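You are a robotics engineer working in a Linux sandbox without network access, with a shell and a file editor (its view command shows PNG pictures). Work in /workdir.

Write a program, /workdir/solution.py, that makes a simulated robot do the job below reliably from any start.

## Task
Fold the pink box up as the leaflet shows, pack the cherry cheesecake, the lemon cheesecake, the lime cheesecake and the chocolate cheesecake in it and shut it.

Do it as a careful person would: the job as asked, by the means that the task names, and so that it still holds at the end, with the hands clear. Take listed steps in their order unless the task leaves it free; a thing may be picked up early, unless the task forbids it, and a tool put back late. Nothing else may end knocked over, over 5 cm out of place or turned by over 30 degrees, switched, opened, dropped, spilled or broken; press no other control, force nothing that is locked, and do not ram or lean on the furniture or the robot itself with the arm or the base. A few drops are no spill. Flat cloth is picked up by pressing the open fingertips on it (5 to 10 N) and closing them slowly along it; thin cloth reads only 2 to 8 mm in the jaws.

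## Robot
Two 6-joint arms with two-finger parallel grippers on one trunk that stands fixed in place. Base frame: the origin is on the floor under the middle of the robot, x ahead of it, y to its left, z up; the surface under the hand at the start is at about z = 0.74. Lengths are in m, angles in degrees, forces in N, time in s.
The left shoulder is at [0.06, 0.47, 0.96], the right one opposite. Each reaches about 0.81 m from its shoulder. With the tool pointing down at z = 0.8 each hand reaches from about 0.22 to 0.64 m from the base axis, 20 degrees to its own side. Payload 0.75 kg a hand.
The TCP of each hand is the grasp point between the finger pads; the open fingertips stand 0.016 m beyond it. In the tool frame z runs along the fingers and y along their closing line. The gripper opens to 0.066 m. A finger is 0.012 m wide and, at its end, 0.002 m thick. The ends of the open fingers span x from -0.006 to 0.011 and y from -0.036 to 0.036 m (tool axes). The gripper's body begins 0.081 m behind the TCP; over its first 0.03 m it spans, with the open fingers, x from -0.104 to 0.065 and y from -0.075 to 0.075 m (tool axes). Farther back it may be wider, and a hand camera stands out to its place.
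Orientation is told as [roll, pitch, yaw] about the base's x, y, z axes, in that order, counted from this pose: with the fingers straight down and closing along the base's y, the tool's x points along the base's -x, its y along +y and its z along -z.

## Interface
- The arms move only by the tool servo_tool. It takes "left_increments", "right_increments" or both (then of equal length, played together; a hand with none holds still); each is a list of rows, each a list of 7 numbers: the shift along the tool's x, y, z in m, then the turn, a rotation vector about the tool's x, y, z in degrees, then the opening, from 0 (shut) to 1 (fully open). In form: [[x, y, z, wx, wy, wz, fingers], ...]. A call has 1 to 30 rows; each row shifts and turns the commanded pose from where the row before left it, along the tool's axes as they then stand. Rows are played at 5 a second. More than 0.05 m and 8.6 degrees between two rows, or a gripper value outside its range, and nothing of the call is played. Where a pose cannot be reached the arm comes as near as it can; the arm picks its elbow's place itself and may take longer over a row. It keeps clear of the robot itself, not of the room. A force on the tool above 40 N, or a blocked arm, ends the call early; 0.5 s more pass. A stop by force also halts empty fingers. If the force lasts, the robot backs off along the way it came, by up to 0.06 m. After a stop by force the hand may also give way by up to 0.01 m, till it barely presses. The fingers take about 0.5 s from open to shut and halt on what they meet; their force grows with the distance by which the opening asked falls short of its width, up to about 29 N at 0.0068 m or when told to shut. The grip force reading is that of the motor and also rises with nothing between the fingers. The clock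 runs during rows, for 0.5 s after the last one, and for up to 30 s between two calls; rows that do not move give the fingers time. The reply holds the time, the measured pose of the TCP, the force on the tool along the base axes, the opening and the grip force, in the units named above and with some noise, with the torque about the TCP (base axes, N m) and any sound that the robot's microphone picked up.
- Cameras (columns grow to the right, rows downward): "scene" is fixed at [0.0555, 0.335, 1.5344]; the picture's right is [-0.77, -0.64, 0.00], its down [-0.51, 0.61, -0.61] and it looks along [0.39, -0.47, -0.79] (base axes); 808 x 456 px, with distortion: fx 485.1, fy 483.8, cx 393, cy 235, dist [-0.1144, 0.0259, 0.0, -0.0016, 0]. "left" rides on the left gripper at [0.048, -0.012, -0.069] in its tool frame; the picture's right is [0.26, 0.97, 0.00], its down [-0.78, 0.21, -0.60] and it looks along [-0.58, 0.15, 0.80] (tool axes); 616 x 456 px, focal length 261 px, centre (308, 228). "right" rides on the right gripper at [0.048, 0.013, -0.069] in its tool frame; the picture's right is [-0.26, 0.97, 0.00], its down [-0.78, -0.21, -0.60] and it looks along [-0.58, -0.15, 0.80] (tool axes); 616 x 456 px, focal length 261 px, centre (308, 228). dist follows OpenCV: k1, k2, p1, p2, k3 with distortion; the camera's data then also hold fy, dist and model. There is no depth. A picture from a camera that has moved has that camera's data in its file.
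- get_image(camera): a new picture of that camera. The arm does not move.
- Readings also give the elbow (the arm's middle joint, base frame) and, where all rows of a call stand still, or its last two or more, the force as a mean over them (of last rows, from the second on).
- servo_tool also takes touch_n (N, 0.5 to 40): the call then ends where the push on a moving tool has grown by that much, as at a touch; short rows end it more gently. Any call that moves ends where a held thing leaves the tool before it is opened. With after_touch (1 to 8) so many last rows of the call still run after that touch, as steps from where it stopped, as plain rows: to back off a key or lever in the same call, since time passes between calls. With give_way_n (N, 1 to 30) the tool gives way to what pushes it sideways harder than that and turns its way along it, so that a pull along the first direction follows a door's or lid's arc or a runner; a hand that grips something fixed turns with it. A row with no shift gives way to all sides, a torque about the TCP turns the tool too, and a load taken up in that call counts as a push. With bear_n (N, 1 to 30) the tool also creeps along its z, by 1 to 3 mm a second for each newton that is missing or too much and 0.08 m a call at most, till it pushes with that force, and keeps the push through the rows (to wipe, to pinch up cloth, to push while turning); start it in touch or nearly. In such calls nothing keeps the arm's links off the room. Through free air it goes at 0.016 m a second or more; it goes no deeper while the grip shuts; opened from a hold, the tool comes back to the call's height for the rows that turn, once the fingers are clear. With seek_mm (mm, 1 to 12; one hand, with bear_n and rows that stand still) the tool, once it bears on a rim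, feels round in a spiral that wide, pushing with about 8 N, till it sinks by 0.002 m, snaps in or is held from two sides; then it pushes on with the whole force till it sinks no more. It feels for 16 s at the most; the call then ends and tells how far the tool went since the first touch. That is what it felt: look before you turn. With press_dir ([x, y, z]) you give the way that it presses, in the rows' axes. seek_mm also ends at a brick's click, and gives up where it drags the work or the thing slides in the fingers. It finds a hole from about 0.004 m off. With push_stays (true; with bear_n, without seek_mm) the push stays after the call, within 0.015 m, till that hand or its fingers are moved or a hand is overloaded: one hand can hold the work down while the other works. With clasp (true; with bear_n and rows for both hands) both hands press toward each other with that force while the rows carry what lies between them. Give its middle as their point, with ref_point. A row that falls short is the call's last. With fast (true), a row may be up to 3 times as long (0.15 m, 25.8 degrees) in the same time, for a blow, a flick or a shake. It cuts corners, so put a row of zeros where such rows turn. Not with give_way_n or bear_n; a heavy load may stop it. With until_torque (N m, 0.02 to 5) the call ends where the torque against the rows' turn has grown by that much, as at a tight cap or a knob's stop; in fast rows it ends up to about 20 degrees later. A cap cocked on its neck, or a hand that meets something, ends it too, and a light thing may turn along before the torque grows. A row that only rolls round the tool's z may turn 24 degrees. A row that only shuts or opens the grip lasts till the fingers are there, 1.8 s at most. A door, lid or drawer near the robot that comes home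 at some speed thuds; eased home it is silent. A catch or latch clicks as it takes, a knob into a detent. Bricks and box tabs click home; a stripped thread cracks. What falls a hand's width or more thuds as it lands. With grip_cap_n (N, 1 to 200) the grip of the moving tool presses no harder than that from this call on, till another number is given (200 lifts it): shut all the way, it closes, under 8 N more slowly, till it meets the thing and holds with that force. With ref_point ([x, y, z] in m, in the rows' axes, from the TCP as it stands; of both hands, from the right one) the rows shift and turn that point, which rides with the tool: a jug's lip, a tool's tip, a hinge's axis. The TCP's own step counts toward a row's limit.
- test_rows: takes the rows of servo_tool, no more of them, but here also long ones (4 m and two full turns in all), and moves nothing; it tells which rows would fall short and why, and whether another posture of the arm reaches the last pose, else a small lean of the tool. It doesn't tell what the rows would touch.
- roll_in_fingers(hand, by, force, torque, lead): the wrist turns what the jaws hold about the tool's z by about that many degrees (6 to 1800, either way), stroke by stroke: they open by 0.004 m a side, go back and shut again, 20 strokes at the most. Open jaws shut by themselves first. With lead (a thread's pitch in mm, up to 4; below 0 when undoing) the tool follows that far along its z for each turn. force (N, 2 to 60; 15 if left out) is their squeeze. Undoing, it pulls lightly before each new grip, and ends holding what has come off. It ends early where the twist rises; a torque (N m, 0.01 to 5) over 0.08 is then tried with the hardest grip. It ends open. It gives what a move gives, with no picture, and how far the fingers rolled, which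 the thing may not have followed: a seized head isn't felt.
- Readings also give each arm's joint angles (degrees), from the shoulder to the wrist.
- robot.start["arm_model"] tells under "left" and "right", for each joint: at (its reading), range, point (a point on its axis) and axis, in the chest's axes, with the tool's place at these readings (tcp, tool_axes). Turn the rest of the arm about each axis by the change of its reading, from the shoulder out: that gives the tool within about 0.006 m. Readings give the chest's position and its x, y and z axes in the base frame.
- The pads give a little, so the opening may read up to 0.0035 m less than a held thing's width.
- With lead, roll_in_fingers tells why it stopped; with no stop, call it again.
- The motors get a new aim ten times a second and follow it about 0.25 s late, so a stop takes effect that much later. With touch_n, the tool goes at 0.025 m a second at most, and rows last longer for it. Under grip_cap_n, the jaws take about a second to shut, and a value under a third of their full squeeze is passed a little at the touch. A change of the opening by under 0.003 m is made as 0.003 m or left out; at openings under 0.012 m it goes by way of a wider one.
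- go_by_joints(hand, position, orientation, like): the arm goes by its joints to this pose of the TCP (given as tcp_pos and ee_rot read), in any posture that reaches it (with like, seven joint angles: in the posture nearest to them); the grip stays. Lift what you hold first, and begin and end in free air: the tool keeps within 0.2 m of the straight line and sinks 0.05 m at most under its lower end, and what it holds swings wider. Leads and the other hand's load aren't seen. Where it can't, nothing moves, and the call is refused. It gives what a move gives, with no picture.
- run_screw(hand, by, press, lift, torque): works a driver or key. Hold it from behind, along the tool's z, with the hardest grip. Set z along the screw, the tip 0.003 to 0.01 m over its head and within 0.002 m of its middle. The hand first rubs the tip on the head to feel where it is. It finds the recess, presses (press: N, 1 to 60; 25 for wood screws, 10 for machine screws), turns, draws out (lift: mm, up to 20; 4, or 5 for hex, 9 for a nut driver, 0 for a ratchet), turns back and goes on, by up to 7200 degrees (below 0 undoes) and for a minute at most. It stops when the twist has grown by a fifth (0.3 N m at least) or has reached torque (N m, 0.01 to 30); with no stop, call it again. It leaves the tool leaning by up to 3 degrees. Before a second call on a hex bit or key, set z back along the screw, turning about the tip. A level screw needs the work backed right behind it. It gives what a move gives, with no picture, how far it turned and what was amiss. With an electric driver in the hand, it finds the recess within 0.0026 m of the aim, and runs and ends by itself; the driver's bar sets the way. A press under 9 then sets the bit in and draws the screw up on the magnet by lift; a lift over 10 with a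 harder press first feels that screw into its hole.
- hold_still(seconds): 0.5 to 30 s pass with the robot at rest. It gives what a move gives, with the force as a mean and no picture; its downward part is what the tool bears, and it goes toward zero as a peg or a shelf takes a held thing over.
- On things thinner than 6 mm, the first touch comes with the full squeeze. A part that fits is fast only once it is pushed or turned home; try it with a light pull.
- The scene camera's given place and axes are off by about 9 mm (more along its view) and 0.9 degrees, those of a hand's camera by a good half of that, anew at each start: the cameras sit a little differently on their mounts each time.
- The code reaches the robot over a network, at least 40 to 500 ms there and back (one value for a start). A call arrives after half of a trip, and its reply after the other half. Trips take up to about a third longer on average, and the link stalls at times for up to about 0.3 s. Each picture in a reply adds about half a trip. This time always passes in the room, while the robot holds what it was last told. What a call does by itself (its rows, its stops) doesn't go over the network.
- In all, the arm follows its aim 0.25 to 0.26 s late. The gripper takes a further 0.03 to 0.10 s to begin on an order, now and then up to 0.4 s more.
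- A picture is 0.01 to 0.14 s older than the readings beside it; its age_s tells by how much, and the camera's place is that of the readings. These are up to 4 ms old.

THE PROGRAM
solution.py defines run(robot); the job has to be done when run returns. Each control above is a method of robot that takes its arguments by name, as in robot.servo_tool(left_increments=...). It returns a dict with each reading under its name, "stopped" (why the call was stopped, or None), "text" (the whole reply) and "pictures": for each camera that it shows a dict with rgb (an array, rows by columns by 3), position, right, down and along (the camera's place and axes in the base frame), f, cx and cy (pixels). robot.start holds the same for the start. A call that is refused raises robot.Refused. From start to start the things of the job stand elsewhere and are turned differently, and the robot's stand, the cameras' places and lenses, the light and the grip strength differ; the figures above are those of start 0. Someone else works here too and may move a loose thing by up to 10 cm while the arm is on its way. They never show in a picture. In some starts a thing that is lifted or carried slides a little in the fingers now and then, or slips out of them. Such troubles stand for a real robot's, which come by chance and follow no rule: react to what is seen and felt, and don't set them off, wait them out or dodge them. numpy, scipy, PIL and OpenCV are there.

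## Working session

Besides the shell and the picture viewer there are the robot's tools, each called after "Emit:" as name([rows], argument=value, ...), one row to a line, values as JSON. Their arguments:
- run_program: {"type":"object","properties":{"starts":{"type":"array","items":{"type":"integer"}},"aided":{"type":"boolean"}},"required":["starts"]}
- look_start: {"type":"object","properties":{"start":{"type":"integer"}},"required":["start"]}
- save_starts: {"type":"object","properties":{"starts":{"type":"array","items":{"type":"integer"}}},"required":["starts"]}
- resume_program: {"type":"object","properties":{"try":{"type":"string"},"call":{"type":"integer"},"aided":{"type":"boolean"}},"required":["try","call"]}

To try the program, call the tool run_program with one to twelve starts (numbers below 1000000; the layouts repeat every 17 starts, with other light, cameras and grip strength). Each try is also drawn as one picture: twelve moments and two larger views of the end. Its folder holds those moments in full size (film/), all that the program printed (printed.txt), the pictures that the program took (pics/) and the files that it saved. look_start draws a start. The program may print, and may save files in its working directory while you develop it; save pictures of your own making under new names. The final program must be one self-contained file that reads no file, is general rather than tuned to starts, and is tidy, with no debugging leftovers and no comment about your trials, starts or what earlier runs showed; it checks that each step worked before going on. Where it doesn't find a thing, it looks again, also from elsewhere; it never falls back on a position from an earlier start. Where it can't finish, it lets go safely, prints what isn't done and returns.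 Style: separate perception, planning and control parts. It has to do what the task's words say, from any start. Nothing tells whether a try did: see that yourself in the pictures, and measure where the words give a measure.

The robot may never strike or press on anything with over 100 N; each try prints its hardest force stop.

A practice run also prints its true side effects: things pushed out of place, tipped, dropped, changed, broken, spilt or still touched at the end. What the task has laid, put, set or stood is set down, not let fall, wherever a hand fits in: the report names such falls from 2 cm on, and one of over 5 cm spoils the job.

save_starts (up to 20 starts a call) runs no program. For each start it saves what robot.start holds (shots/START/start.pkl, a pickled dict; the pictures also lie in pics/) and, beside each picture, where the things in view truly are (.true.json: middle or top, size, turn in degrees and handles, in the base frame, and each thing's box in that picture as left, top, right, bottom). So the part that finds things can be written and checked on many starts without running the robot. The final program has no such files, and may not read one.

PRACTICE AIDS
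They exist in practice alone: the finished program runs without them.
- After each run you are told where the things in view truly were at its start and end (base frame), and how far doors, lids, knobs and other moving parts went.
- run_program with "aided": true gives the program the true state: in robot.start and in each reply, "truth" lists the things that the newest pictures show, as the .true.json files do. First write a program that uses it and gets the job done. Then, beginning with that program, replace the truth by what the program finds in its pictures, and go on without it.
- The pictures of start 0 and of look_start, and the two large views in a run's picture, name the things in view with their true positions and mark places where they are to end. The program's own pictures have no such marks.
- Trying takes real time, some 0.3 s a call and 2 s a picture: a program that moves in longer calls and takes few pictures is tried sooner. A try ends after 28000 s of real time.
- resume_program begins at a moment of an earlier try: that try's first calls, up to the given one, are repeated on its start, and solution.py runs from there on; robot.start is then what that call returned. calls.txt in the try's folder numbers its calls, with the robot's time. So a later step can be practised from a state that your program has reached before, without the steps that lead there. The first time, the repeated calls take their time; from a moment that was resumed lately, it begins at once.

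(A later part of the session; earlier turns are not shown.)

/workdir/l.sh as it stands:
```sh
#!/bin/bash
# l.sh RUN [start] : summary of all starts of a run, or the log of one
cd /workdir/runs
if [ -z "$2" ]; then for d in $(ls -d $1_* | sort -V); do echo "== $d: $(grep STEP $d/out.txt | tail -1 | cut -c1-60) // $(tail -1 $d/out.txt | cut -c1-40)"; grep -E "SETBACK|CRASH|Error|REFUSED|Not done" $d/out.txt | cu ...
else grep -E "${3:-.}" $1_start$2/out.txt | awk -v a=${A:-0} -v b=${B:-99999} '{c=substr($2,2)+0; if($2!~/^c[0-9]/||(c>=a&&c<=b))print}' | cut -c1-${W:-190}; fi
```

```bash
cd /workdir; W=260 ./l.sh 049; free -m | head -2
```

```text
== 049_start0:  543 c207 STEP roll the inner wall over the ears 06:35:39 cp //  706 c259 END 06:40:30 cpu 38
 576 c216 SETBACK roll the inner wall over the ears : stopped in row 12 (left hand): the held thing left the tool; the commanded pose is now the measured one @ roll_front:2189 draw_in:2202 move:1726 check:1659
 638 c237 SETBACK roll the inner wall over the ears : stopped in row 8 (left hand): the force on the tool passed its limit at 42 N (the readings are from after the stop); the commanded pose is now the measured one @ roll_front:2187 move:1726 check:1659
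 706 c259 SETBACK roll the inner wall over the ears : the double wall is not between the fingers @ roll_front:2189 lock:2215
== 049_start4:  437 c194 STEP roll the inner wall over the ears 06:33:06 cp //  624 c264 END 06:38:45 cpu 38
 497 c215 SETBACK roll the inner wall over the ears : the tabs did not click @ roll_front:2189 lock:2226
 568 c244 SETBACK roll the inner wall over the ears : the double wall is not between the fingers @ roll_front:2189 lock:2215
 624 c264 SETBACK roll the inner wall over the ears : the double wall is not between the fingers @ roll_front:2189 lock:2215
== 049_start5:  492 c213 STEP roll the inner wall over the ears 06:34:28 cp //  687 c287 END 06:40:19 cpu 41
 560 c238 SETBACK roll the inner wall over the ears : the tabs did not click @ roll_front:2189 lock:2226
 636 c270 SETBACK roll the inner wall over the ears : the double wall is not between the fingers @ roll_front:2189 lock:2215
 687 c287 SETBACK roll the inner wall over the ears : there is no room to draw the box within reach @ roll_front:2189 draw_in:2200
== 049_start10:  515 c230 STEP roll the inner wall over the ears 06:35:19 cp //  677 c292 END 06:40:11 cpu 53
 542 c239 SETBACK roll the inner wall over the ears : stopped in row 7 (left hand): the held thing left the tool; the commanded pose is now the measured one @ roll_front:2188 release:1924 move:1726 check:1659
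 619 c272 SETBACK roll the inner wall over the ears : the double wall is not between the fingers @ roll_front:2189 lock:2215
 677 c292 SETBACK roll the inner wall over the ears : the double wall is not between the fingers @ roll_front:2189 lock:2215
== 049_start12:  600 c250 STEP raise the back wall 06:37:58 cpu 34 //  629 c267 END 06:38:46 cpu 35
 619 c263 SETBACK raise the back wall : stopped in row 3 (right hand): the arm was blocked; the commanded pose is now the measured one @ raise_back:2244 move:1726 check:1659
 624 c265 SETBACK in recover: stopped in row 8 (right hand): the arm was blocked (forearm on something outside); the commanded pose is now the measured one @ recover:1937 let_go:1932 move:1726 check:1659
 629 c267 SETBACK in recover: stopped in row 8 (right hand): the arm was blocked (forearm on something outside); the commanded pose is now the measured one @ recover:1937 let_go:1932 move:1726 check:1659
== 049_start15:   22 c12 STEP raise the left side 06:21:33 cpu 8 //  505 c206 END 06:34:40 cpu 27
 248 c108 SETBACK raise the left side : the panel does not stay up @ raise_side:2113 crease_up:2110
 438 c175 SETBACK raise the left side : stopped in row 2 (right hand): the force on the tool passed its limit at 40 N (the readings are from after the stop); the commanded pose is now the measured one @ raise_side:2113 crease_up:2108 pinch:2056 bend_panel:2082
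 505 c206 SETBACK raise the left side : stopped in row 2 (right hand): the force on the tool passed its limit at 40 N (the readings are from after the stop); the commanded pose is now the measured one @ raise_side:2113 crease_up:2108 pinch:2056 bend_panel:2082
               total        used        free      shared  buff/cache   available
Mem:            3987         360        3560          13         291        3626
```

```bash
cd /workdir && A=207 B=220 W=190 ./l.sh 049 0; echo; A=194 B=222 W=190 ./l.sh 049 4; echo; A=230 B=246 W=190 ./l.sh 049 10
```

```text
 543 c207   see raise_front.inspect l ok 193/221 s0.018 c1984 0.9s E[363 -192 184] sR82 sL83 bR90 bL89 fR87 fL87 F38 I24 | T[369 -192 185] OFF T10 I12
 543 c207 STEP roll the inner wall over the ears 06:35:39 cpu 30
 550 c208     m roll_front.travel l tip [-0 -196 64] err [-0 -1 -6] F [-3 4 -3] w49.8 sq0
 550 c209   see roll_front.glance l ok 91/102 s0.000 c1657 0.2s E[364 -193 184] sR81 sL82 bR90 bL89 fR87 fL88 F39 I23 | T[369 -192 185] OFF I12 T10
 552 c210     m roll_front.approach l tip [-0 -164 54] err [-0 -1 -0] F [2 -5 2] w49.8 sq0
 559 c211     m roll_front l tip [1 -64 49] err [1 3 4] F [2 -4 7] w56.3 sq2
 562 c212     m roll_front l tip [-0 -122 68] err [-0 -2 -3] F [-3 5 -4] w55.6 sq0
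 566 c213     m roll_front l tip [1 -75 46] err [1 2 5] F [2 -3 7] w53.6 sq2
 569 c214     m roll_front l tip [0 -71 33] err [0 -2 10] F [8 -20 19] w24.7 sq10
 572 c215     m roll_front.release r tip [1 8 89] err [1 2 -1] F [1 1 -4] w50.0 sq0
 572 c215   station ['lock'] [358 -117 184] 20 0.1s
 576 c216   ! roll_front.draw_in stopped in row 12 (left hand): the held thing left the tool; the commanded pose is now the measured one
 576 c216     m roll_front.draw_in l tip [1 -147 27] err [0 0 0] F [-0 1 0] w15.0 sq3
 576 c216 SETBACK roll the inner wall over the ears : stopped in row 12 (left hand): the held thing left the tool; the commanded pose is now the measured one @ roll_front:2189 draw_in:2202 m
 576 c216 PRINT roll the inner wall over the ears: stopped in row 12 (left hand): the held thing left the tool; the commanded pose is now the measured one
 579 c217     m recover.let_go l tip [-2 -153 101] err [-2 4 15] F [-4 8 -1] w30.9 sq0
 582 c218     m recover.let_go r tip [4 28 139] err [3 4 -8] F [-1 -1 -3] w66.0 sq0
 587 c220     m recover.travel l tip [-25 -380 189] err [-0 2 -1] F [-3 3 -0] w66.0 sq0

 437 c194   see raise_front.inspect l ok 188/216 s0.009 c2075 0.9s E[366 -197 182] sR87 sL77 bR91 bL87 fR89 fL88 F38 I25 | T[370 -195 183]
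 437 c194 STEP roll the inner wall over the ears 06:33:06 cpu 29
 442 c195     m roll_front.travel l tip [0 -196 68] err [0 -1 -2] F [-5 4 -3] w49.7 sq0
 442 c196   see roll_front.glance l ok 64/81 s0.006 c1487 0.2s E[366 -197 183] sR87 sL77 bR91 bL88 fR89 fL88 F38 I26 | T[370 -195 183]
 444 c197     m roll_front.approach l tip [-0 -164 53] err [-0 -1 -1] F [4 -4 2] w49.7 sq0
 450 c198     m roll_front l tip [0 -66 47] err [0 1 2] F [2 -4 7] w56.3 sq2
 453 c199     m roll_front l tip [0 -121 68] err [0 -1 -2] F [-4 5 -2] w55.5 sq0
 456 c200     m roll_front l tip [-1 -76 44] err [-1 1 3] F [2 -5 8] w53.7 sq2
 459 c201     m roll_front l tip [-2 -65 44] err [-2 4 20] F [8 -17 20] w35.4 sq20
 462 c202     m roll_front.release r tip [1 3 87] err [0 -1 -2] F [0 -1 -3] w50.1 sq0
 462 c202   station ['lock'] [362 -121 183] 13 0.1s
 465 c203     m roll_front.draw_in l tip [0 -141 38] err [0 8 16] F [-4 11 4] w16.6 sq10
 467 c204     m roll_front.lock l tip [-0 -67 37] err [-0 9 17] F [6 -9 14] w14.7 sq22
 468 c205     m roll_front.lock l tip [-0 -67 37] err [-0 9 17] F [6 -9 14] w14.8 sq12
 475 c206     m roll_front.lock.travel r tip [-55 -22 103] err [0 0 -1] F [-1 -0 1] w0.0 sq15
 477 c207     m roll_front.lock.approach r tip [-56 -90 68] err [-1 -0 1] F [3 4 2] w0.0 sq15
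 481 c208     m roll_front.lock r tip [-56 -89 59] err [-1 -1 5] F [2 1 27] w0.0 sq15
 483 c209     m roll_front.lock l tip [-1 -69 26] err [-1 6 6] F [-0 1 6] w11.7 sq2
 485 c210     m roll_front.lock l tip [-1 -69 26] err [-1 6 6] F [-1 3 8] w10.5 sq22
 487 c211     m roll_front.lock l tip [-1 -69 25] err [-1 6 5] F [-3 5 7] w11.4 sq3
 489 c212     m roll_front.lock l tip [-1 -69 25] err [-1 6 5] F [-2 4 8] w10.5 sq22
 492 c213     m roll_front.lock l tip [-1 -70 25] err [-1 6 5] F [-2 4 6] w11.3 sq4
 494 c214     m roll_front.lock l tip [-1 -70 25] err [-1 6 5] F [-2 4 7] w10.4 sq22
 497 c215     m roll_front.lock r tip [-55 -13 111] err [0 -0 -3] F [-4 -2 -4] w0.0 sq15
 497 c215 SETBACK roll the inner wall over the ears : the tabs did not click @ roll_front:2189 lock:2226
 497 c215 PRINT roll the inner wall over the ears: the tabs did not click
 500 c216     m recover.let_go l tip [-0 -81 80] err [-0 1 1] F [1 -1 -3] w25.5 sq2
 503 c217     m recover.let_go r tip [-54 43 135] err [1 -0 -2] F [-4 -2 -3] w16.0 sq0
 506 c218     m recover.travel l tip [-13 -310 191] err [-1 1 1] F [-4 4 0] w65.5 sq0
 510 c219     m inspect.go_to_view.travel r tip [-0 61 169] err [-0 1 -1] F [-4 -4 -0] w66.0 sq0
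 510 c220   see recover.inspect r ok 190/239 s0.000 c3516 1.7s E[363 -105 183] sR87 sL82 bR91 bL87 fR89 fL88 F57 T41 I100 | T[366 -104 183] OFF I72
 510 c220   station ('roll',) [365 -180 183] 25 0.0s
 514 c221     m bring_box.slide_by_side.travel l tip [-10 -296 191] err [-0 -0 1] F [-3 3 -1] w65.5 sq0
 516 c222     m bring_box.slide_by_side.travel r tip [85 0 74] err [-0 0 0] F [-1 -0 2] w40.0 sq0

 515 c230   see raise_front.inspect l ok 198/225 s0.011 c1959 0.9s E[324 -242 197] sR78 sL82 bR90 bL89 fR88 fL86 F40 I22 | T[322 -238 197] OFF T21 I1
 515 c230 STEP roll the inner wall over the ears 06:35:19 cpu 44
 521 c231     m roll_front.travel l tip [-1 -194 71] err [-1 1 1] F [-1 -0 -2] w49.6 sq0
 521 c232   see roll_front.glance l ok 70/112 s0.000 c1528 0.2s E[324 -243 197] sR78 sL82 bR90 bL89 fR88 fL86 F40 I21 | T[323 -238 197] OFF I1 T21
 523 c233     m roll_front.approach l tip [-1 -162 56] err [-1 1 2] F [-1 -4 4] w49.6 sq0
 524 c234     m roll_front.approach l tip [-1 -162 56] err [-1 1 1] F [0 -5 4] w49.6 sq0
 531 c235     m roll_front l tip [-1 -64 52] err [-1 3 7] F [-0 -6 7] w56.0 sq2
 533 c236     m roll_front l tip [0 -121 68] err [0 -1 -2] F [-1 7 -2] w55.4 sq0
 537 c237     m roll_front l tip [-1 -73 50] err [-1 4 9] F [0 -5 9] w53.8 sq3
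 539 c238     m roll_front l tip [-1 -71 32] err [-1 -2 9] F [1 -30 21] w24.6 sq9
 542 c239   ! roll_front.release stopped in row 7 (left hand): the held thing left the tool; the commanded pose is now the measured one
 542 c239     m roll_front.release r tip [1 5 36] err [0 0 0] F [-1 -0 -0] w49.9 sq0
 542 c239 SETBACK roll the inner wall over the ears : stopped in row 7 (left hand): the held thing left the tool; the commanded pose is now the measured one @ roll_front:2188 release:1924 mo
 542 c239 PRINT roll the inner wall over the ears: stopped in row 7 (left hand): the held thing left the tool; the commanded pose is now the measured one
 544 c240     m recover.let_go l tip [-2 -96 105] err [-2 3 29] F [-0 11 -1] w39.4 sq0
 547 c241     m recover.let_go r tip [-1 25 98] err [-2 1 5] F [-0 -1 -3] w65.9 sq0
 552 c243     m recover.travel l tip [-161 -402 191] err [3 0 1] F [-3 5 -1] w65.9 sq0
 559 c245     m inspect.go_to_view.travel r tip [0 61 171] err [0 1 1] F [-1 0 -3] w65.9 sq0
 559 c246   see recover.inspect r ok 163/223 s0.002 c3288 1.2s E[328 -256 198] sR79 sL83 bR89 bL88 fR88 fL86 F48 T56 I89 | T[329 -254 198] OFF I26
 559 c246   station ('roll',) [365 -180 183] 15 0.0s
```

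```bash
cd /workdir && A=213 B=244 W=190 ./l.sh 049 5; echo; A=222 B=267 W=190 ./l.sh 049 12
```

```text
 492 c213   see raise_front.inspect l ok 198/227 s0.013 c1847 0.7s E[321 -236 191] sR82 sL81 bR90 bL90 fR89 fL87 F40 I27 | T[320 -233 191]
 492 c213 STEP roll the inner wall over the ears 06:34:28 cpu 32
 498 c214     m roll_front.travel l tip [1 -197 65] err [1 -2 -5] F [-2 4 -3] w50.0 sq0
 498 c215   see roll_front.glance l ok 79/85 s0.000 c1431 0.2s E[320 -236 191] sR82 sL81 bR90 bL90 fR89 fL87 F40 I28 | T[320 -233 191]
 500 c216     m roll_front.approach l tip [-1 -162 55] err [-1 0 1] F [1 -4 2] w50.0 sq0
 506 c217     m roll_front l tip [1 -66 47] err [1 1 2] F [1 -4 5] w56.3 sq1
 509 c218     m roll_front l tip [-1 -119 70] err [-1 1 -0] F [-1 5 -3] w56.0 sq0
 512 c219     m roll_front l tip [1 -77 42] err [1 -0 1] F [1 -4 6] w53.3 sq2
 515 c220     m roll_front l tip [0 -71 26] err [0 -2 3] F [3 -19 14] w24.1 sq6
 518 c221     m roll_front.release r tip [-0 8 89] err [-1 1 -1] F [-1 -0 -3] w50.0 sq0
 518 c221   station ['lock'] [300 -130 191] 14 0.1s
 522 c222     m roll_front.draw_in l tip [-1 -180 25] err [-1 1 3] F [-0 3 -1] w14.8 sq6
 524 c223     m roll_front.lock l tip [-2 -76 23] err [-2 0 3] F [1 -8 4] w8.3 sq22
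 526 c224     m roll_front.lock l tip [-2 -75 23] err [-2 0 3] F [1 -7 3] w8.1 sq21
 534 c226     m roll_front.lock.travel r tip [-55 -21 103] err [0 1 -1] F [-1 0 2] w0.0 sq26
 536 c227     m roll_front.lock.approach r tip [-60 -84 73] err [-5 5 6] F [6 14 14] w0.0 sq26
 537 c228     m roll_front.lock.approach r tip [-61 -85 73] err [-6 5 6] F [6 19 17] w0.0 sq26
 538 c229     m roll_front.lock.approach r tip [-61 -85 72] err [-6 5 5] F [8 21 19] w0.0 sq26
 539 c230     m roll_front.lock.approach r tip [-61 -85 71] err [-6 5 3] F [3 20 18] w0.0 sq26
 543 c231     m roll_front.lock r tip [-55 -92 57] err [-0 -4 3] F [5 -1 30] w0.0 sq26
 545 c232     m roll_front.lock l tip [-4 -76 22] err [-4 -1 2] F [-1 -3 4] w8.3 sq21
 547 c233     m roll_front.lock l tip [-4 -76 22] err [-4 -0 2] F [-1 -3 4] w8.3 sq21
 550 c234     m roll_front.lock l tip [-4 -76 22] err [-4 -0 2] F [-1 -3 4] w8.3 sq21
 552 c235     m roll_front.lock l tip [-4 -76 22] err [-4 -0 2] F [-2 -3 4] w8.3 sq20
 554 c236     m roll_front.lock l tip [-4 -76 22] err [-4 0 2] F [-1 -2 4] w8.3 sq21
 556 c237     m roll_front.lock l tip [-4 -75 22] err [-4 0 2] F [-2 -2 4] w8.3 sq21
 560 c238     m roll_front.lock r tip [-55 -13 110] err [-0 -0 -4] F [-3 -2 -3] w0.0 sq26
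 560 c238 SETBACK roll the inner wall over the ears : the tabs did not click @ roll_front:2189 lock:2226
 560 c238 PRINT roll the inner wall over the ears: the tabs did not click
 563 c239     m recover.let_go l tip [-0 -84 78] err [-0 -2 -2] F [0 1 -4] w24.8 sq2
 565 c240     m recover.let_go r tip [-56 44 134] err [-1 1 -2] F [-5 -0 -4] w16.0 sq0
 569 c241     m recover.travel l tip [-120 -303 194] err [-1 -0 4] F [-3 4 0] w66.1 sq0
 573 c242     m inspect.go_to_view.travel r tip [3 54 169] err [3 -6 -1] F [-4 -3 -0] w66.1 sq0
 573 c243   see recover.inspect r ok 180/230 s0.000 c3372 1.3s E[297 -111 191] sR82 sL82 bR90 bL90 fR89 fL87 F53 T30 I79 | T[297 -110 191]
 573 c243   station ('roll',) [350 -192 183] 13 0.1s
 577 c244     m bring_box.slide_by_side.travel l tip [-120 -284 195] err [-1 -1 5] F [-1 1 0] w66.1 sq0

 515 c222     m raise_front.approach l tip [-0 -167 19] err [-0 -0 -1] F [2 -4 2] w55.9 sq0
 520 c223     m raise_front l tip [-3 -64 52] err [-3 -3 -3] F [3 -11 -1] w56.8 sq2
 524 c224     m raise_front l tip [-0 -187 90] err [-0 -1 0] F [-4 5 -2] w55.9 sq0
 528 c225     m inspect.go_to_view.travel l tip [-0 -134 179] err [-0 1 -1] F [4 -7 -1] w66.0 sq0
 528 c226   see raise_front.inspect l ok 177/198 s0.007 c1557 0.7s E[367 -193 183] sR84 sL83 bR88 bL87 fR88 fL88 F39 I27 | T[365 -190 183]
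 528 c226 STEP roll the inner wall over the ears 06:35:34 cpu 31
 533 c227     m roll_front.travel l tip [-1 -196 69] err [-1 -1 -1] F [-3 3 -3] w49.9 sq0
 533 c228   see roll_front.glance l ok 77/82 s0.000 c1441 0.2s E[367 -193 183] sR84 sL83 bR89 bL87 fR88 fL88 F39 I28 | T[365 -190 183]
 535 c229     m roll_front.approach l tip [0 -163 54] err [0 -0 -0] F [2 -5 2] w49.9 sq0
 542 c230     m roll_front l tip [1 -66 47] err [1 1 2] F [2 -4 5] w56.4 sq1
 544 c231     m roll_front l tip [-1 -121 70] err [-1 -2 -0] F [-3 5 -2] w55.9 sq0
 548 c232     m roll_front l tip [-1 -79 41] err [-1 -2 0] F [1 -4 5] w53.4 sq1
 551 c233     m roll_front l tip [-1 -71 25] err [-1 -2 2] F [5 -13 12] w23.2 sq5
 554 c234     m roll_front.release r tip [-0 5 88] err [0 1 -1] F [1 1 -3] w49.9 sq0
 554 c234   station ['lock'] [363 -117 183] 16 0.1s
 558 c235     m roll_front.draw_in l tip [-0 -149 26] err [-0 0 4] F [0 -1 -2] w16.3 sq7
 560 c236     m roll_front.lock l tip [-2 -75 25] err [-2 1 5] F [3 -8 4] w12.9 sq22
 561 c237     m roll_front.lock l tip [-2 -73 25] err [-2 2 5] F [3 -8 4] w13.1 sq11
 568 c238     m roll_front.lock.travel r tip [-55 -22 102] err [0 1 -2] F [-2 -1 1] w0.0 sq18
 570 c239     m roll_front.lock.approach r tip [-60 -85 75] err [-5 4 8] F [6 14 12] w0.0 sq18
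 572 c240     m roll_front.lock.approach r tip [-59 -86 70] err [-4 3 2] F [3 10 8] w0.0 sq18
 574 c241     m roll_front.lock.approach r tip [-58 -87 66] err [-3 3 -1] F [4 9 8] w0.0 sq18
 576 c242     m roll_front.lock.approach r tip [-58 -87 66] err [-3 2 -1] F [-1 9 5] w0.0 sq18
 579 c243     m roll_front.lock r tip [-54 -90 59] err [1 -2 5] F [2 1 29] w0.0 sq18
 582 c244   ! roll_front.lock heard: click, click
 582 c244     m roll_front.lock l tip [-3 -78 18] err [-3 -2 -2] F [-0 -4 0] w9.7 sq4
 585 c245     m roll_front.lock r tip [-53 -12 111] err [2 -0 -3] F [-5 -2 -2] w0.0 sq17
 588 c246     m roll_front.lock l tip [2 -74 83] err [2 2 3] F [0 0 -2] w27.8 sq0
 596 c248     m roll_front.travel r tip [-1 300 262] err [-1 -0 2] F [0 -1 -3] w66.0 sq0
 600 c249     m inspect.go_to_view.travel l tip [0 -136 181] err [0 -1 1] F [-3 5 -0] w66.0 sq0
 600 c250   see roll_front.inspect l ok 212/214 s0.000 c1534 0.4s E[362 -119 183] sR90 sL91 bR90 bL90 fR90 fL90 F90 T77 I102 | T[361 -116 183]
 600 c250 STEP raise the back wall 06:37:58 cpu 34
 602 c251     m inspect.go_to_view.travel r tip [-1 302 259] err [-1 2 -1] F [3 -1 -2] w66.0 sq0
 602 c252   see raise_back.inspect r ok 149/152 s0.000 c1875 0.1s E[361 -120 183] sR90 sL91 bR90 bL90 fR90 fL90 F90 T77 I102 | T[361 -116 183]
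 604 c253     m inspect.go_to_view.travel l tip [1 -135 181] err [1 -0 1] F [-0 0 -1] w66.0 sq0
 604 c254   see raise_back.grip_front.inspect l ok 215/218 s0.000 c1578 0.2s E[361 -120 183] sR90 sL91 bR90 bL90 fR90 fL90 F91 T77 I102 | T[361 -116 183]
 608 c255     m raise_back.grip_front.travel l tip [1 -75 77] err [1 1 0] F [4 -8 0] w35.9 sq0
 608 c256   see raise_back.grip_front.glance l ok 31/36 s0.000 c4281 0.1s E[361 -120 183] sR90 sL91 bR90 bL89 fR90 fL90 F91 T77 I102 | T[361 -116 183]
 610 c257     m raise_back.grip_front.approach l tip [2 -77 18] err [2 -1 -4] F [1 -2 1] w35.9 sq0
 611 c258     m raise_back.grip_front.approach l tip [2 -76 20] err [2 -0 -2] F [-3 6 -3] w35.9 sq0
 612 c259     m raise_back.grip_front.approach l tip [0 -74 24] err [0 2 2] F [-0 -1 -2] w35.9 sq0
 613 c260     m raise_back.grip_front.approach l tip [1 -76 23] err [1 -1 1] F [-0 -1 -2] w35.9 sq0
 615 c261     m raise_back.grip_front.set_jaws l tip [1 -76 23] err [1 -0 1] F [-3 7 0] w8.7 sq24
 618 c262     m raise_back.travel r tip [1 344 111] err [1 -1 1] F [-1 0 2] w0.0 sq18
 619 c263   ! raise_back the right forearm leant on something, up to 13 N / stopped in row 3 (right hand): the arm was blocked; the commanded pose is now the measured one
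 619 c263     m raise_back r tip [2 344 81] err [0 0 0] F [1 0 -4] w0.0 sq18
 619 c263 SETBACK raise the back wall : stopped in row 3 (right hand): the arm was blocked; the commanded pose is now the measured one @ raise_back:2244 move:1726 check:1659
 619 c263 PRINT raise the back wall: stopped in row 3 (right hand): the arm was blocked; the commanded pose is now the measured one
 622 c264     m recover.let_go l tip [1 -85 67] err [1 -3 -14] F [-1 1 -3] w24.6 sq0
 624 c265   ! recover.let_go the right forearm leant on something, up to 37 N / hardest press of base, trunk or arm so far: 36 N / stopped in row 8 (right hand): the arm was blocked (forearm
 624 c265     m recover.let_go r tip [6 341 98] err [0 0 0] F [-2 1 0] w16.1 sq0
 624 c265 SETBACK in recover: stopped in row 8 (right hand): the arm was blocked (forearm on something outside); the commanded pose is now the measured one @ recover:1937 let_go:1932 move:17
 624 c265 PRINT raise the back wall: stopped in row 8 (right hand): the arm was blocked (forearm on something outside); the commanded pose is now the measured one
 627 c266   ! recover.let_go hardest press of base, trunk or arm so far: 36 N
 627 c266     m recover.let_go l tip [3 -93 108] err [3 -5 -34] F [-0 0 -3] w40.7 sq0
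 629 c267   ! recover.let_go the right forearm leant on something, up to 38 N / hardest press of base, trunk or arm so far: 36 N / stopped in row 8 (right hand): the arm was blocked (forearm
 629 c267     m recover.let_go r tip [9 338 108] err [0 0 0] F [-1 -0 0] w32.0 sq0
 629 c267 SETBACK in recover: stopped in row 8 (right hand): the arm was blocked (forearm on something outside); the commanded pose is now the measured one @ recover:1937 let_go:1932 move:17
 629 c267 PRINT raise the back wall: stopped in row 8 (right hand): the arm was blocked (forearm on something outside); the commanded pose is now the measured one
 629 c267 EXIT
 629 c267 END 06:38:46 cpu 35
```

```bash
cd /workdir && for r in 030 031 032 033 034 035 036 037; do d=$(ls -d runs/${r}_*|head -1); echo "== $d $(wc -l < $d/out.txt)"; done; cut -c1-150 runs/036*/out.txt | head -50
```

```text
== runs/030_start4 11
== runs/031_start4 13
== runs/032_start4 14
== runs/033_start4 27
== runs/034_start4 25
== runs/035_start4 28
== runs/036_start4 16
== runs/037_start4 65
0 wingR r 164/247 E(368 -122 183) sR89 sL89 bR89 bL89 fR90 fL90 F90 T76 I103 B36 L9 | T(373 -120 183) sR89 sL89 bR90 bL89 F90 T76 I103 B36
  grip r tip [101 198 108] err [-1 -1 -1] F [-2 0 -1] w 2.0 sq 22
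  112 r tip [69 182 124] err [1 -1 -1] F [2 -2 -0] w 2.1 sq 22
T(373 -120 183) sR89 sL89 bR90 bL89 wR109 F90 T76 I103 L10 P-8
2 wingL r 186/239 E(368 -120 183) sR89 sL89 bR89 bL89 fR90 fL90 wR57 F90 T76 I103 B35 L10 | T(373 -119 183) sR89 sL89 bR90 bL89 F90 T76 I103 B35
  grip r tip [-101 198 107] err [1 -0 -1] F [-4 -1 0] w 2.0 sq 22
  112 r tip [-69 182 125] err [-1 -0 0] F [-7 0 -2] w 2.1 sq 22
T(373 -119 183) sR89 sL89 bR90 bL89 wL110 F90 T76 I103 L6 P-11
saved wings call 314
4 flap r 102/128 E(370 -119 183) sR89 sL89 bR89 bL89 fR90 fL90 wR57 wL59 F90 T76 I103 B38 L7 | T(372 -119 183) sL89 bR90 bL89 fL90 F90 T76 I103 B38 L7
  grip r tip [-1 240 150] err [-1 1 0] F [-6 -0 -0] w 2.0 sq 22
  95 r tip [-1 258 86] err [-1 1 2] F [7 5 2] w 2.0 sq 22
T(372 -119 183) sL89 bL89 wR56 wL56 F90 T76 I103 B11 L11 P92
6 chain r 102/121 E(367 -123 182) sR89 sL89 bR89 bL89 fR90 fL90 wR57 wL58 F90 T76 I103 B29 L11 P46 | T(372 -119 183) sR89 sL89 bR90 bL89 F90 T76 I103 
7  l 17/26 E(365 -120 182) sR89 sL89 bR89 bL89 fR90 fL90 wR57 wL58 F90 T76 I103 B29 L10 P46 | T(372 -119 183) sR89 sL89 bR90 bL89 F90 T76 I103 B29 L11
saved flap call 325
```

View /workdir/runs/049_start12/film.png

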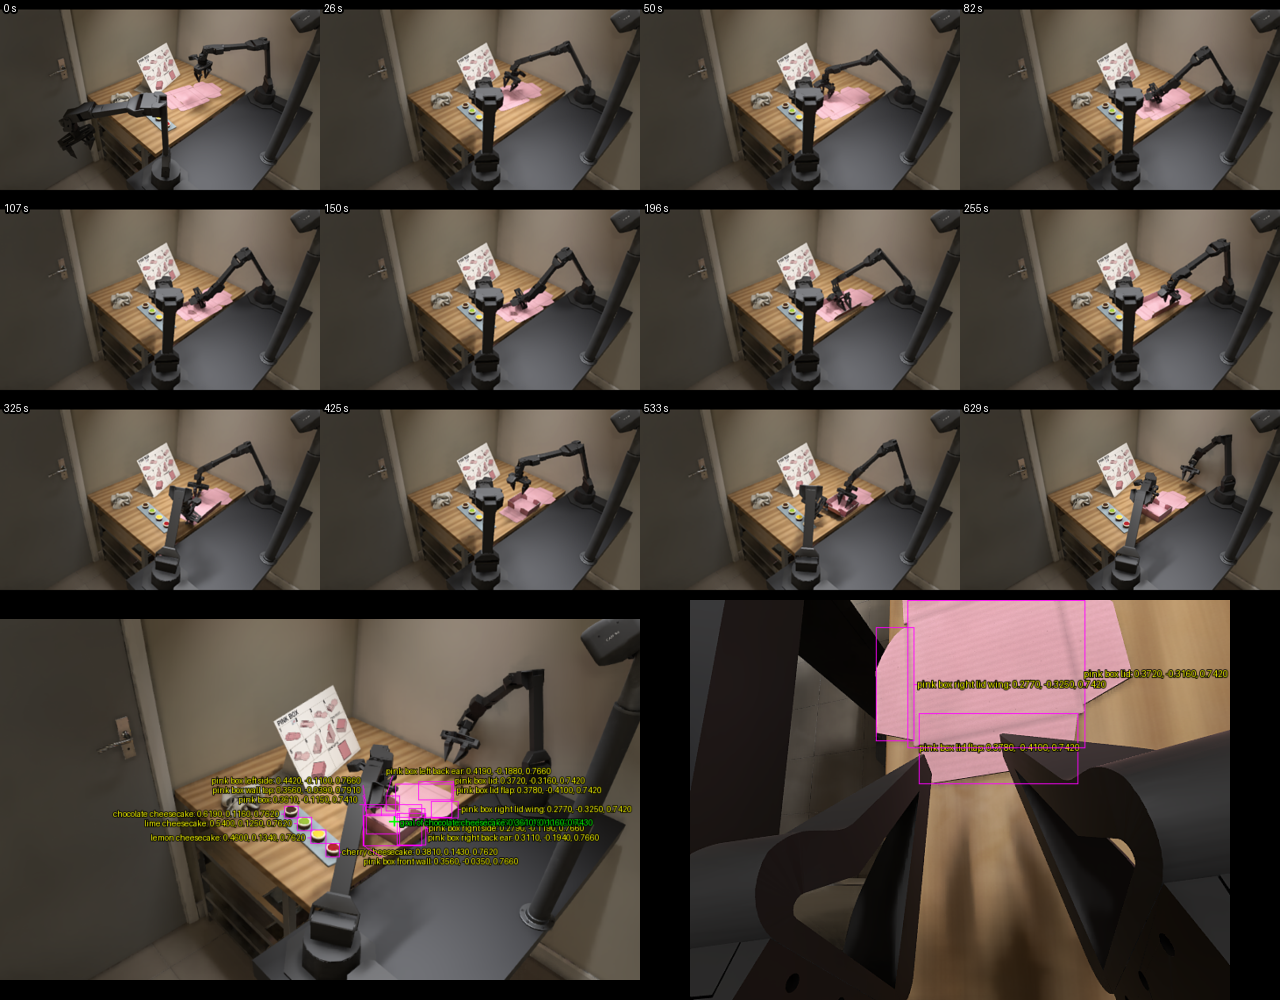

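```bash
cd /workdir; ls; wc -l src/parts/*; cat src/parts/p4_control.py
```

```text
build.sh
l.sh
o.sh
pics
runs
shots
solution.py
src
start0
tmp
   340 src/parts/p1_models.py
   617 src/parts/p2_perception.py
   596 src/parts/p3_planning.py
   217 src/parts/p4_control.py
   642 src/parts/p5_job.py
  2412 total


# ==================================================================================================
# Control: the soft arms, and the calls to the robot
# ==================================================================================================

class Arm:
    """An arm's readings, its commanded pose, and a model of how its joints sag, rub and give."""

    STIFFNESS = np.array([165.0, 210, 300, 80, 150, 13])
    MOST_PUSH = 31                           # keeps the force reading under the robot's stop

    def __init__(self, start, hand):
        self.hand, self.kinematics = hand, Kinematics(start, hand)
        self.read(start)
        self.mount = inverse(self.reading) @ camera_pose(start['pictures'][hand])
        self.opening = self.width / MM
        self.way = np.zeros(6)
        self.play = np.radians([0, 1.25, 0.35, 0, 0, 0, 0.17, 1.1, 0.47, 0.15, 0.25, 0.18, 2, 1.7])
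        self.play_covariance = np.diag(np.radians(
            [0.03, 0.25, 0.2, 0.1, 0.1, 0.05, 0.05, 0.25, 0.12, 0.05, 0.08, 0.05, 1, 0.5]) ** 2)
        self.stand_still()

    def read(self, reply):
        self.reading = tool_pose(reply, self.hand)
        joints = np.radians(reply[self.hand + '_joint angles'])[Kinematics.JOINTS]
        self.joints = self.kinematics.solve(self.reading, joints)[0]
        self.width = reply[self.hand + '_grip_width']

    def stand_still(self):
        """The robot has taken the measured pose as the commanded one."""
        self.commanded, self.aim, self.wrench = self.reading, self.joints, np.zeros(6)

    def lag(self, joints, way):
        """The matrix that takes the figures of sag and friction to reading less command."""
        far = norm(self.kinematics.stretch(self.kinematics.forward(joints))[:2]) - 0.45
        matrix = np.c_[np.eye(6), -np.diag(way), np.zeros((6, 2))]
        matrix[1, 12:] = far, -way[1] * far
        return matrix

    def command(self, joints, wrench):
        """The pose to command so that the joints come to these and the tool pushes with a wrench."""
        self.way = np.clip(self.way + (joints - self.aim) / np.radians(0.12), -1, 1)
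        self.aim, self.wrench = joints, wrench
        size = norm(wrench[:3])
        lag = self.lag(joints, self.way * (1 - 0.5 * min(1, size / 18))) @ self.play
        jacobian = self.kinematics.jacobian(joints)[1]
        if size > 1:
            friction = self.STIFFNESS * (self.lag(joints, np.zeros(6)) @ self.play - lag)
            rub = np.linalg.lstsq(jacobian.T, friction, rcond=1e-3)[0][:3] @ wrench[:3] / size
            wrench = wrench * min(1, max(10, self.MOST_PUSH - rub) / size)
        return self.kinematics.forward(joints - lag + jacobian.T @ wrench / self.STIFFNESS)

    def learn(self, before):
        """Refine the figures of sag and friction after a move through free air."""
        commanded, error = self.kinematics.solve(self.commanded, self.joints)
        moved = (self.joints - before) * self.way > np.radians(0.3)
        short = (self.aim - self.joints) * self.way > np.radians(0.05)
        use = (np.abs(self.way) > 0.99) & (moved | short)
        matrix = self.lag(self.joints, self.way)[use]
        surprise = (self.joints - commanded)[use] - matrix @ self.play
        if error > 1e-4 or not use.any() or np.abs(surprise).max() > np.radians(2):
            return
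        drift = [0.01, 0.06, 0.04, 0.02, 0.02, 0.02, 0.01, 0.05, 0.03, 0.01, 0.01, 0.01, 0, 0]
        covariance = self.play_covariance + np.diag(np.radians(drift) ** 2)
        noise = np.diag(np.radians([0.06, 0.15, 0.15, 0.1, 0.1, 0.15])[use] ** 2)
        gain = covariance @ matrix.T @ np.linalg.inv(matrix @ covariance @ matrix.T + noise)
        self.play = self.play + gain @ surprise
        self.play_covariance = covariance - gain @ matrix @ covariance


class Rig:
    """Moves the hands through keys and takes the pictures."""

    FULL_GRIP = 200

    def __init__(self, robot):
        self.robot = robot
        self.arms = {hand: Arm(robot.start, hand) for hand in HANDS}
        self.world = World(robot.start, self.arms)
        self.planner = Planner(self.world)
        self.goal = {hand: Key(self.world.tool(hand)) for hand in HANDS}
        self.adrift = set(HANDS)             # hands whose commanded pose is not known exactly
        self.clicks = 0

    def call(self, control, **arguments):
        try:
            reply = getattr(self.robot, control)(**arguments)
        except self.robot.Refused as refusal:
            self.adrift = set(HANDS)
            raise Setback(f'{control} was refused: {refusal}') from refusal
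        if control != 'get_image':
            for arm in self.arms.values():
                arm.read(reply)
        self.clicks += sum(line.count('click') for line in reply['text'].splitlines()
                           if line.startswith('heard'))
        return reply

    def check(self, reply, hands):
        if reply['stopped']:
            for hand in hands:
                self.arms[hand].stand_still()
                self.goal[hand] = Key(self.world.tool(hand))
            self.adrift = set(HANDS)
            reason = str(reply['stopped'])
            raise (Slipped if 'left the tool' in reason else Setback)(reason)

    def look(self, camera):
        return self.world.picture(camera, self.call('get_image', camera=camera)['pictures'][camera])

    def wait(self, seconds):
        self.check(self.call('hold_still', seconds=seconds), HANDS)

    def gap(self, hand):
        """The opening that the jaws read, in millimetres."""
        return self.arms[hand].width / MM

    def error(self, hand):
        return apply(self.world.tool(hand), TIP) - self.goal[hand].tip

    def path(self, hand, keys, step, turn):
        """The tool's pose, its opening and its wrench for each row on the way through keys."""
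        arm, last, path = self.arms[hand], self.goal[hand], []
        opening, wrench = arm.opening, arm.wrench
        for key in keys:
            opening = float(np.clip(opening if key.width is None else key.width, 0, OPEN))
            swing = rotvec(key.pose[:3, :3] @ last.pose[:3, :3].T)
            shift, more = key.tip - last.tip, key.wrench - wrench
            count = int(np.ceil(max(norm(shift) / MM / step, np.degrees(norm(swing)) / turn,
                                    norm(more[:3]) / 6, key.rows, 1)))
            for part in np.arange(1, count + 1) / count:
                axes = rot(swing * part) @ last.pose[:3, :3]
                path.append((pose(axes, last.tip + shift * part - axes @ TIP), opening,
                             wrench + more * part))
            last, wrench = key, key.wrench
        joints = [arm.aim]
        for tool, _, _ in path:
            joints.append(self.planner.joints(hand, tool, joints[-1]))
        return [(q, opening, wrench) for q, (_, opening, wrench) in zip(joints[1:], path)]

    def rows(self, hand, path):
        arm, rows = self.arms[hand], []
        for joints, opening, wrench in path:
            commanded = arm.command(joints, wrench)
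            change = inverse(arm.commanded) @ commanded
            shift, turn = change[:3, 3], rotvec(change[:3, :3])
            count = int(max(norm(shift) / 0.049, np.degrees(norm(turn)) / 8.5)) + 1
            for i in range(count):
                rows.append(np.r_[rot(-turn * i / count) @ shift / count, np.degrees(turn / count),
                                  opening / OPEN].tolist())
            arm.commanded, arm.opening = commanded, opening
        return rows

    def move(self, frame=None, step=30, turn=7, rest=1, grip=None, free=False, **keys):
        """Take one hand or both through keys in a frame, by so many mm and degrees a row.

        rest rows of standing still follow. grip caps the jaws' force from now on. A free move
        touches nothing, so that the arms' play can be learnt from it.
        """
        frame = np.eye(4) if frame is None else frame
        keys = {hand: [key.on(frame) for key in (k if isinstance(k, list) else [k])]
                for hand, k in keys.items()}
        paths = {hand: self.path(hand, keys[hand], step, turn) for hand in keys}
        before = {hand: self.arms[hand].joints for hand in keys}
        rows = {hand: self.rows(hand, paths[hand]) for hand in keys}
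        count = max(map(len, rows.values())) + rest
        for hand in keys:
            rows[hand] += [[0.0] * 6 + rows[hand][-1][6:]] * (count - len(rows[hand]))
            self.goal[hand] = Key(keys[hand][-1].pose)
        options = {} if grip is None else {'grip_cap_n': grip}
        for first in range(0, count, 30):
            increments = {hand + '_increments': rows[hand][first:first + 30] for hand in keys}
            self.check(self.call('servo_tool', **increments, **options), keys)
        for hand in keys if free else ():
            self.arms[hand].learn(before[hand])

    def set_jaws(self, hand, width, grip=FULL_GRIP, rest=1):
        self.move(grip=grip, rest=rest, **{hand: self.goal[hand].jaws(width, rows=3)})

    def jump(self, hand, key):
        """Go by the joints to a key in the base frame; this also fixes the commanded pose."""
        arm = self.arms[hand]
        before = arm.aim = arm.joints
        near = norm(key.tip - apply(self.world.tool(hand), TIP)) < 0.03
        joints = self.planner.joints(hand, key.pose, before) if near \
            else self.planner.posture(hand, key.pose)
        commanded = arm.command(joints, np.zeros(6))
        turn = Rotation.from_matrix(commanded[:3, :3] @ FINGERS_DOWN).as_euler('xyz', degrees=True)
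        self.check(self.call('go_by_joints', hand=hand, position=commanded[:3, 3].tolist(),
                             orientation=turn.tolist(),
                             like=np.degrees(np.insert(joints, 2, 0)).tolist()), [hand])
        arm.commanded, self.goal[hand] = commanded, Key(key.pose)
        arm.learn(before)
        self.adrift.discard(hand)

    def travel(self, hand, key, frame=None, lowest=0):
        """Go through free air to a key."""
        key = key if frame is None else key.on(frame)
        if hand in self.adrift:
            self.jump(hand, self.goal[hand])
        self.move(turn=8, free=True, **{hand: self.planner.route(hand, self.goal[hand], key, lowest)})
        if norm(self.error(hand)) > 0.012:
            self.jump(hand, key)

    def approach(self, hand, keys, frame=None, tolerance=2):
        """Go straight through free air, and correct until the fingertips are at the last key."""
        self.move(frame, step=14, free=True, **{hand: keys})
        for _ in range(3):
            if norm(self.error(hand)) < tolerance * MM:
                break
            self.arms[hand].aim = self.arms[hand].joints
            self.move(free=True, **{hand: self.goal[hand]})

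    def rebase(self, hand, key):
        """Take a key as the hand's goal, without counting the change as a move of its joints."""
        arm = self.arms[hand]
        arm.aim, self.goal[hand] = self.planner.joints(hand, key.pose, arm.joints), Key(key.pose)
```

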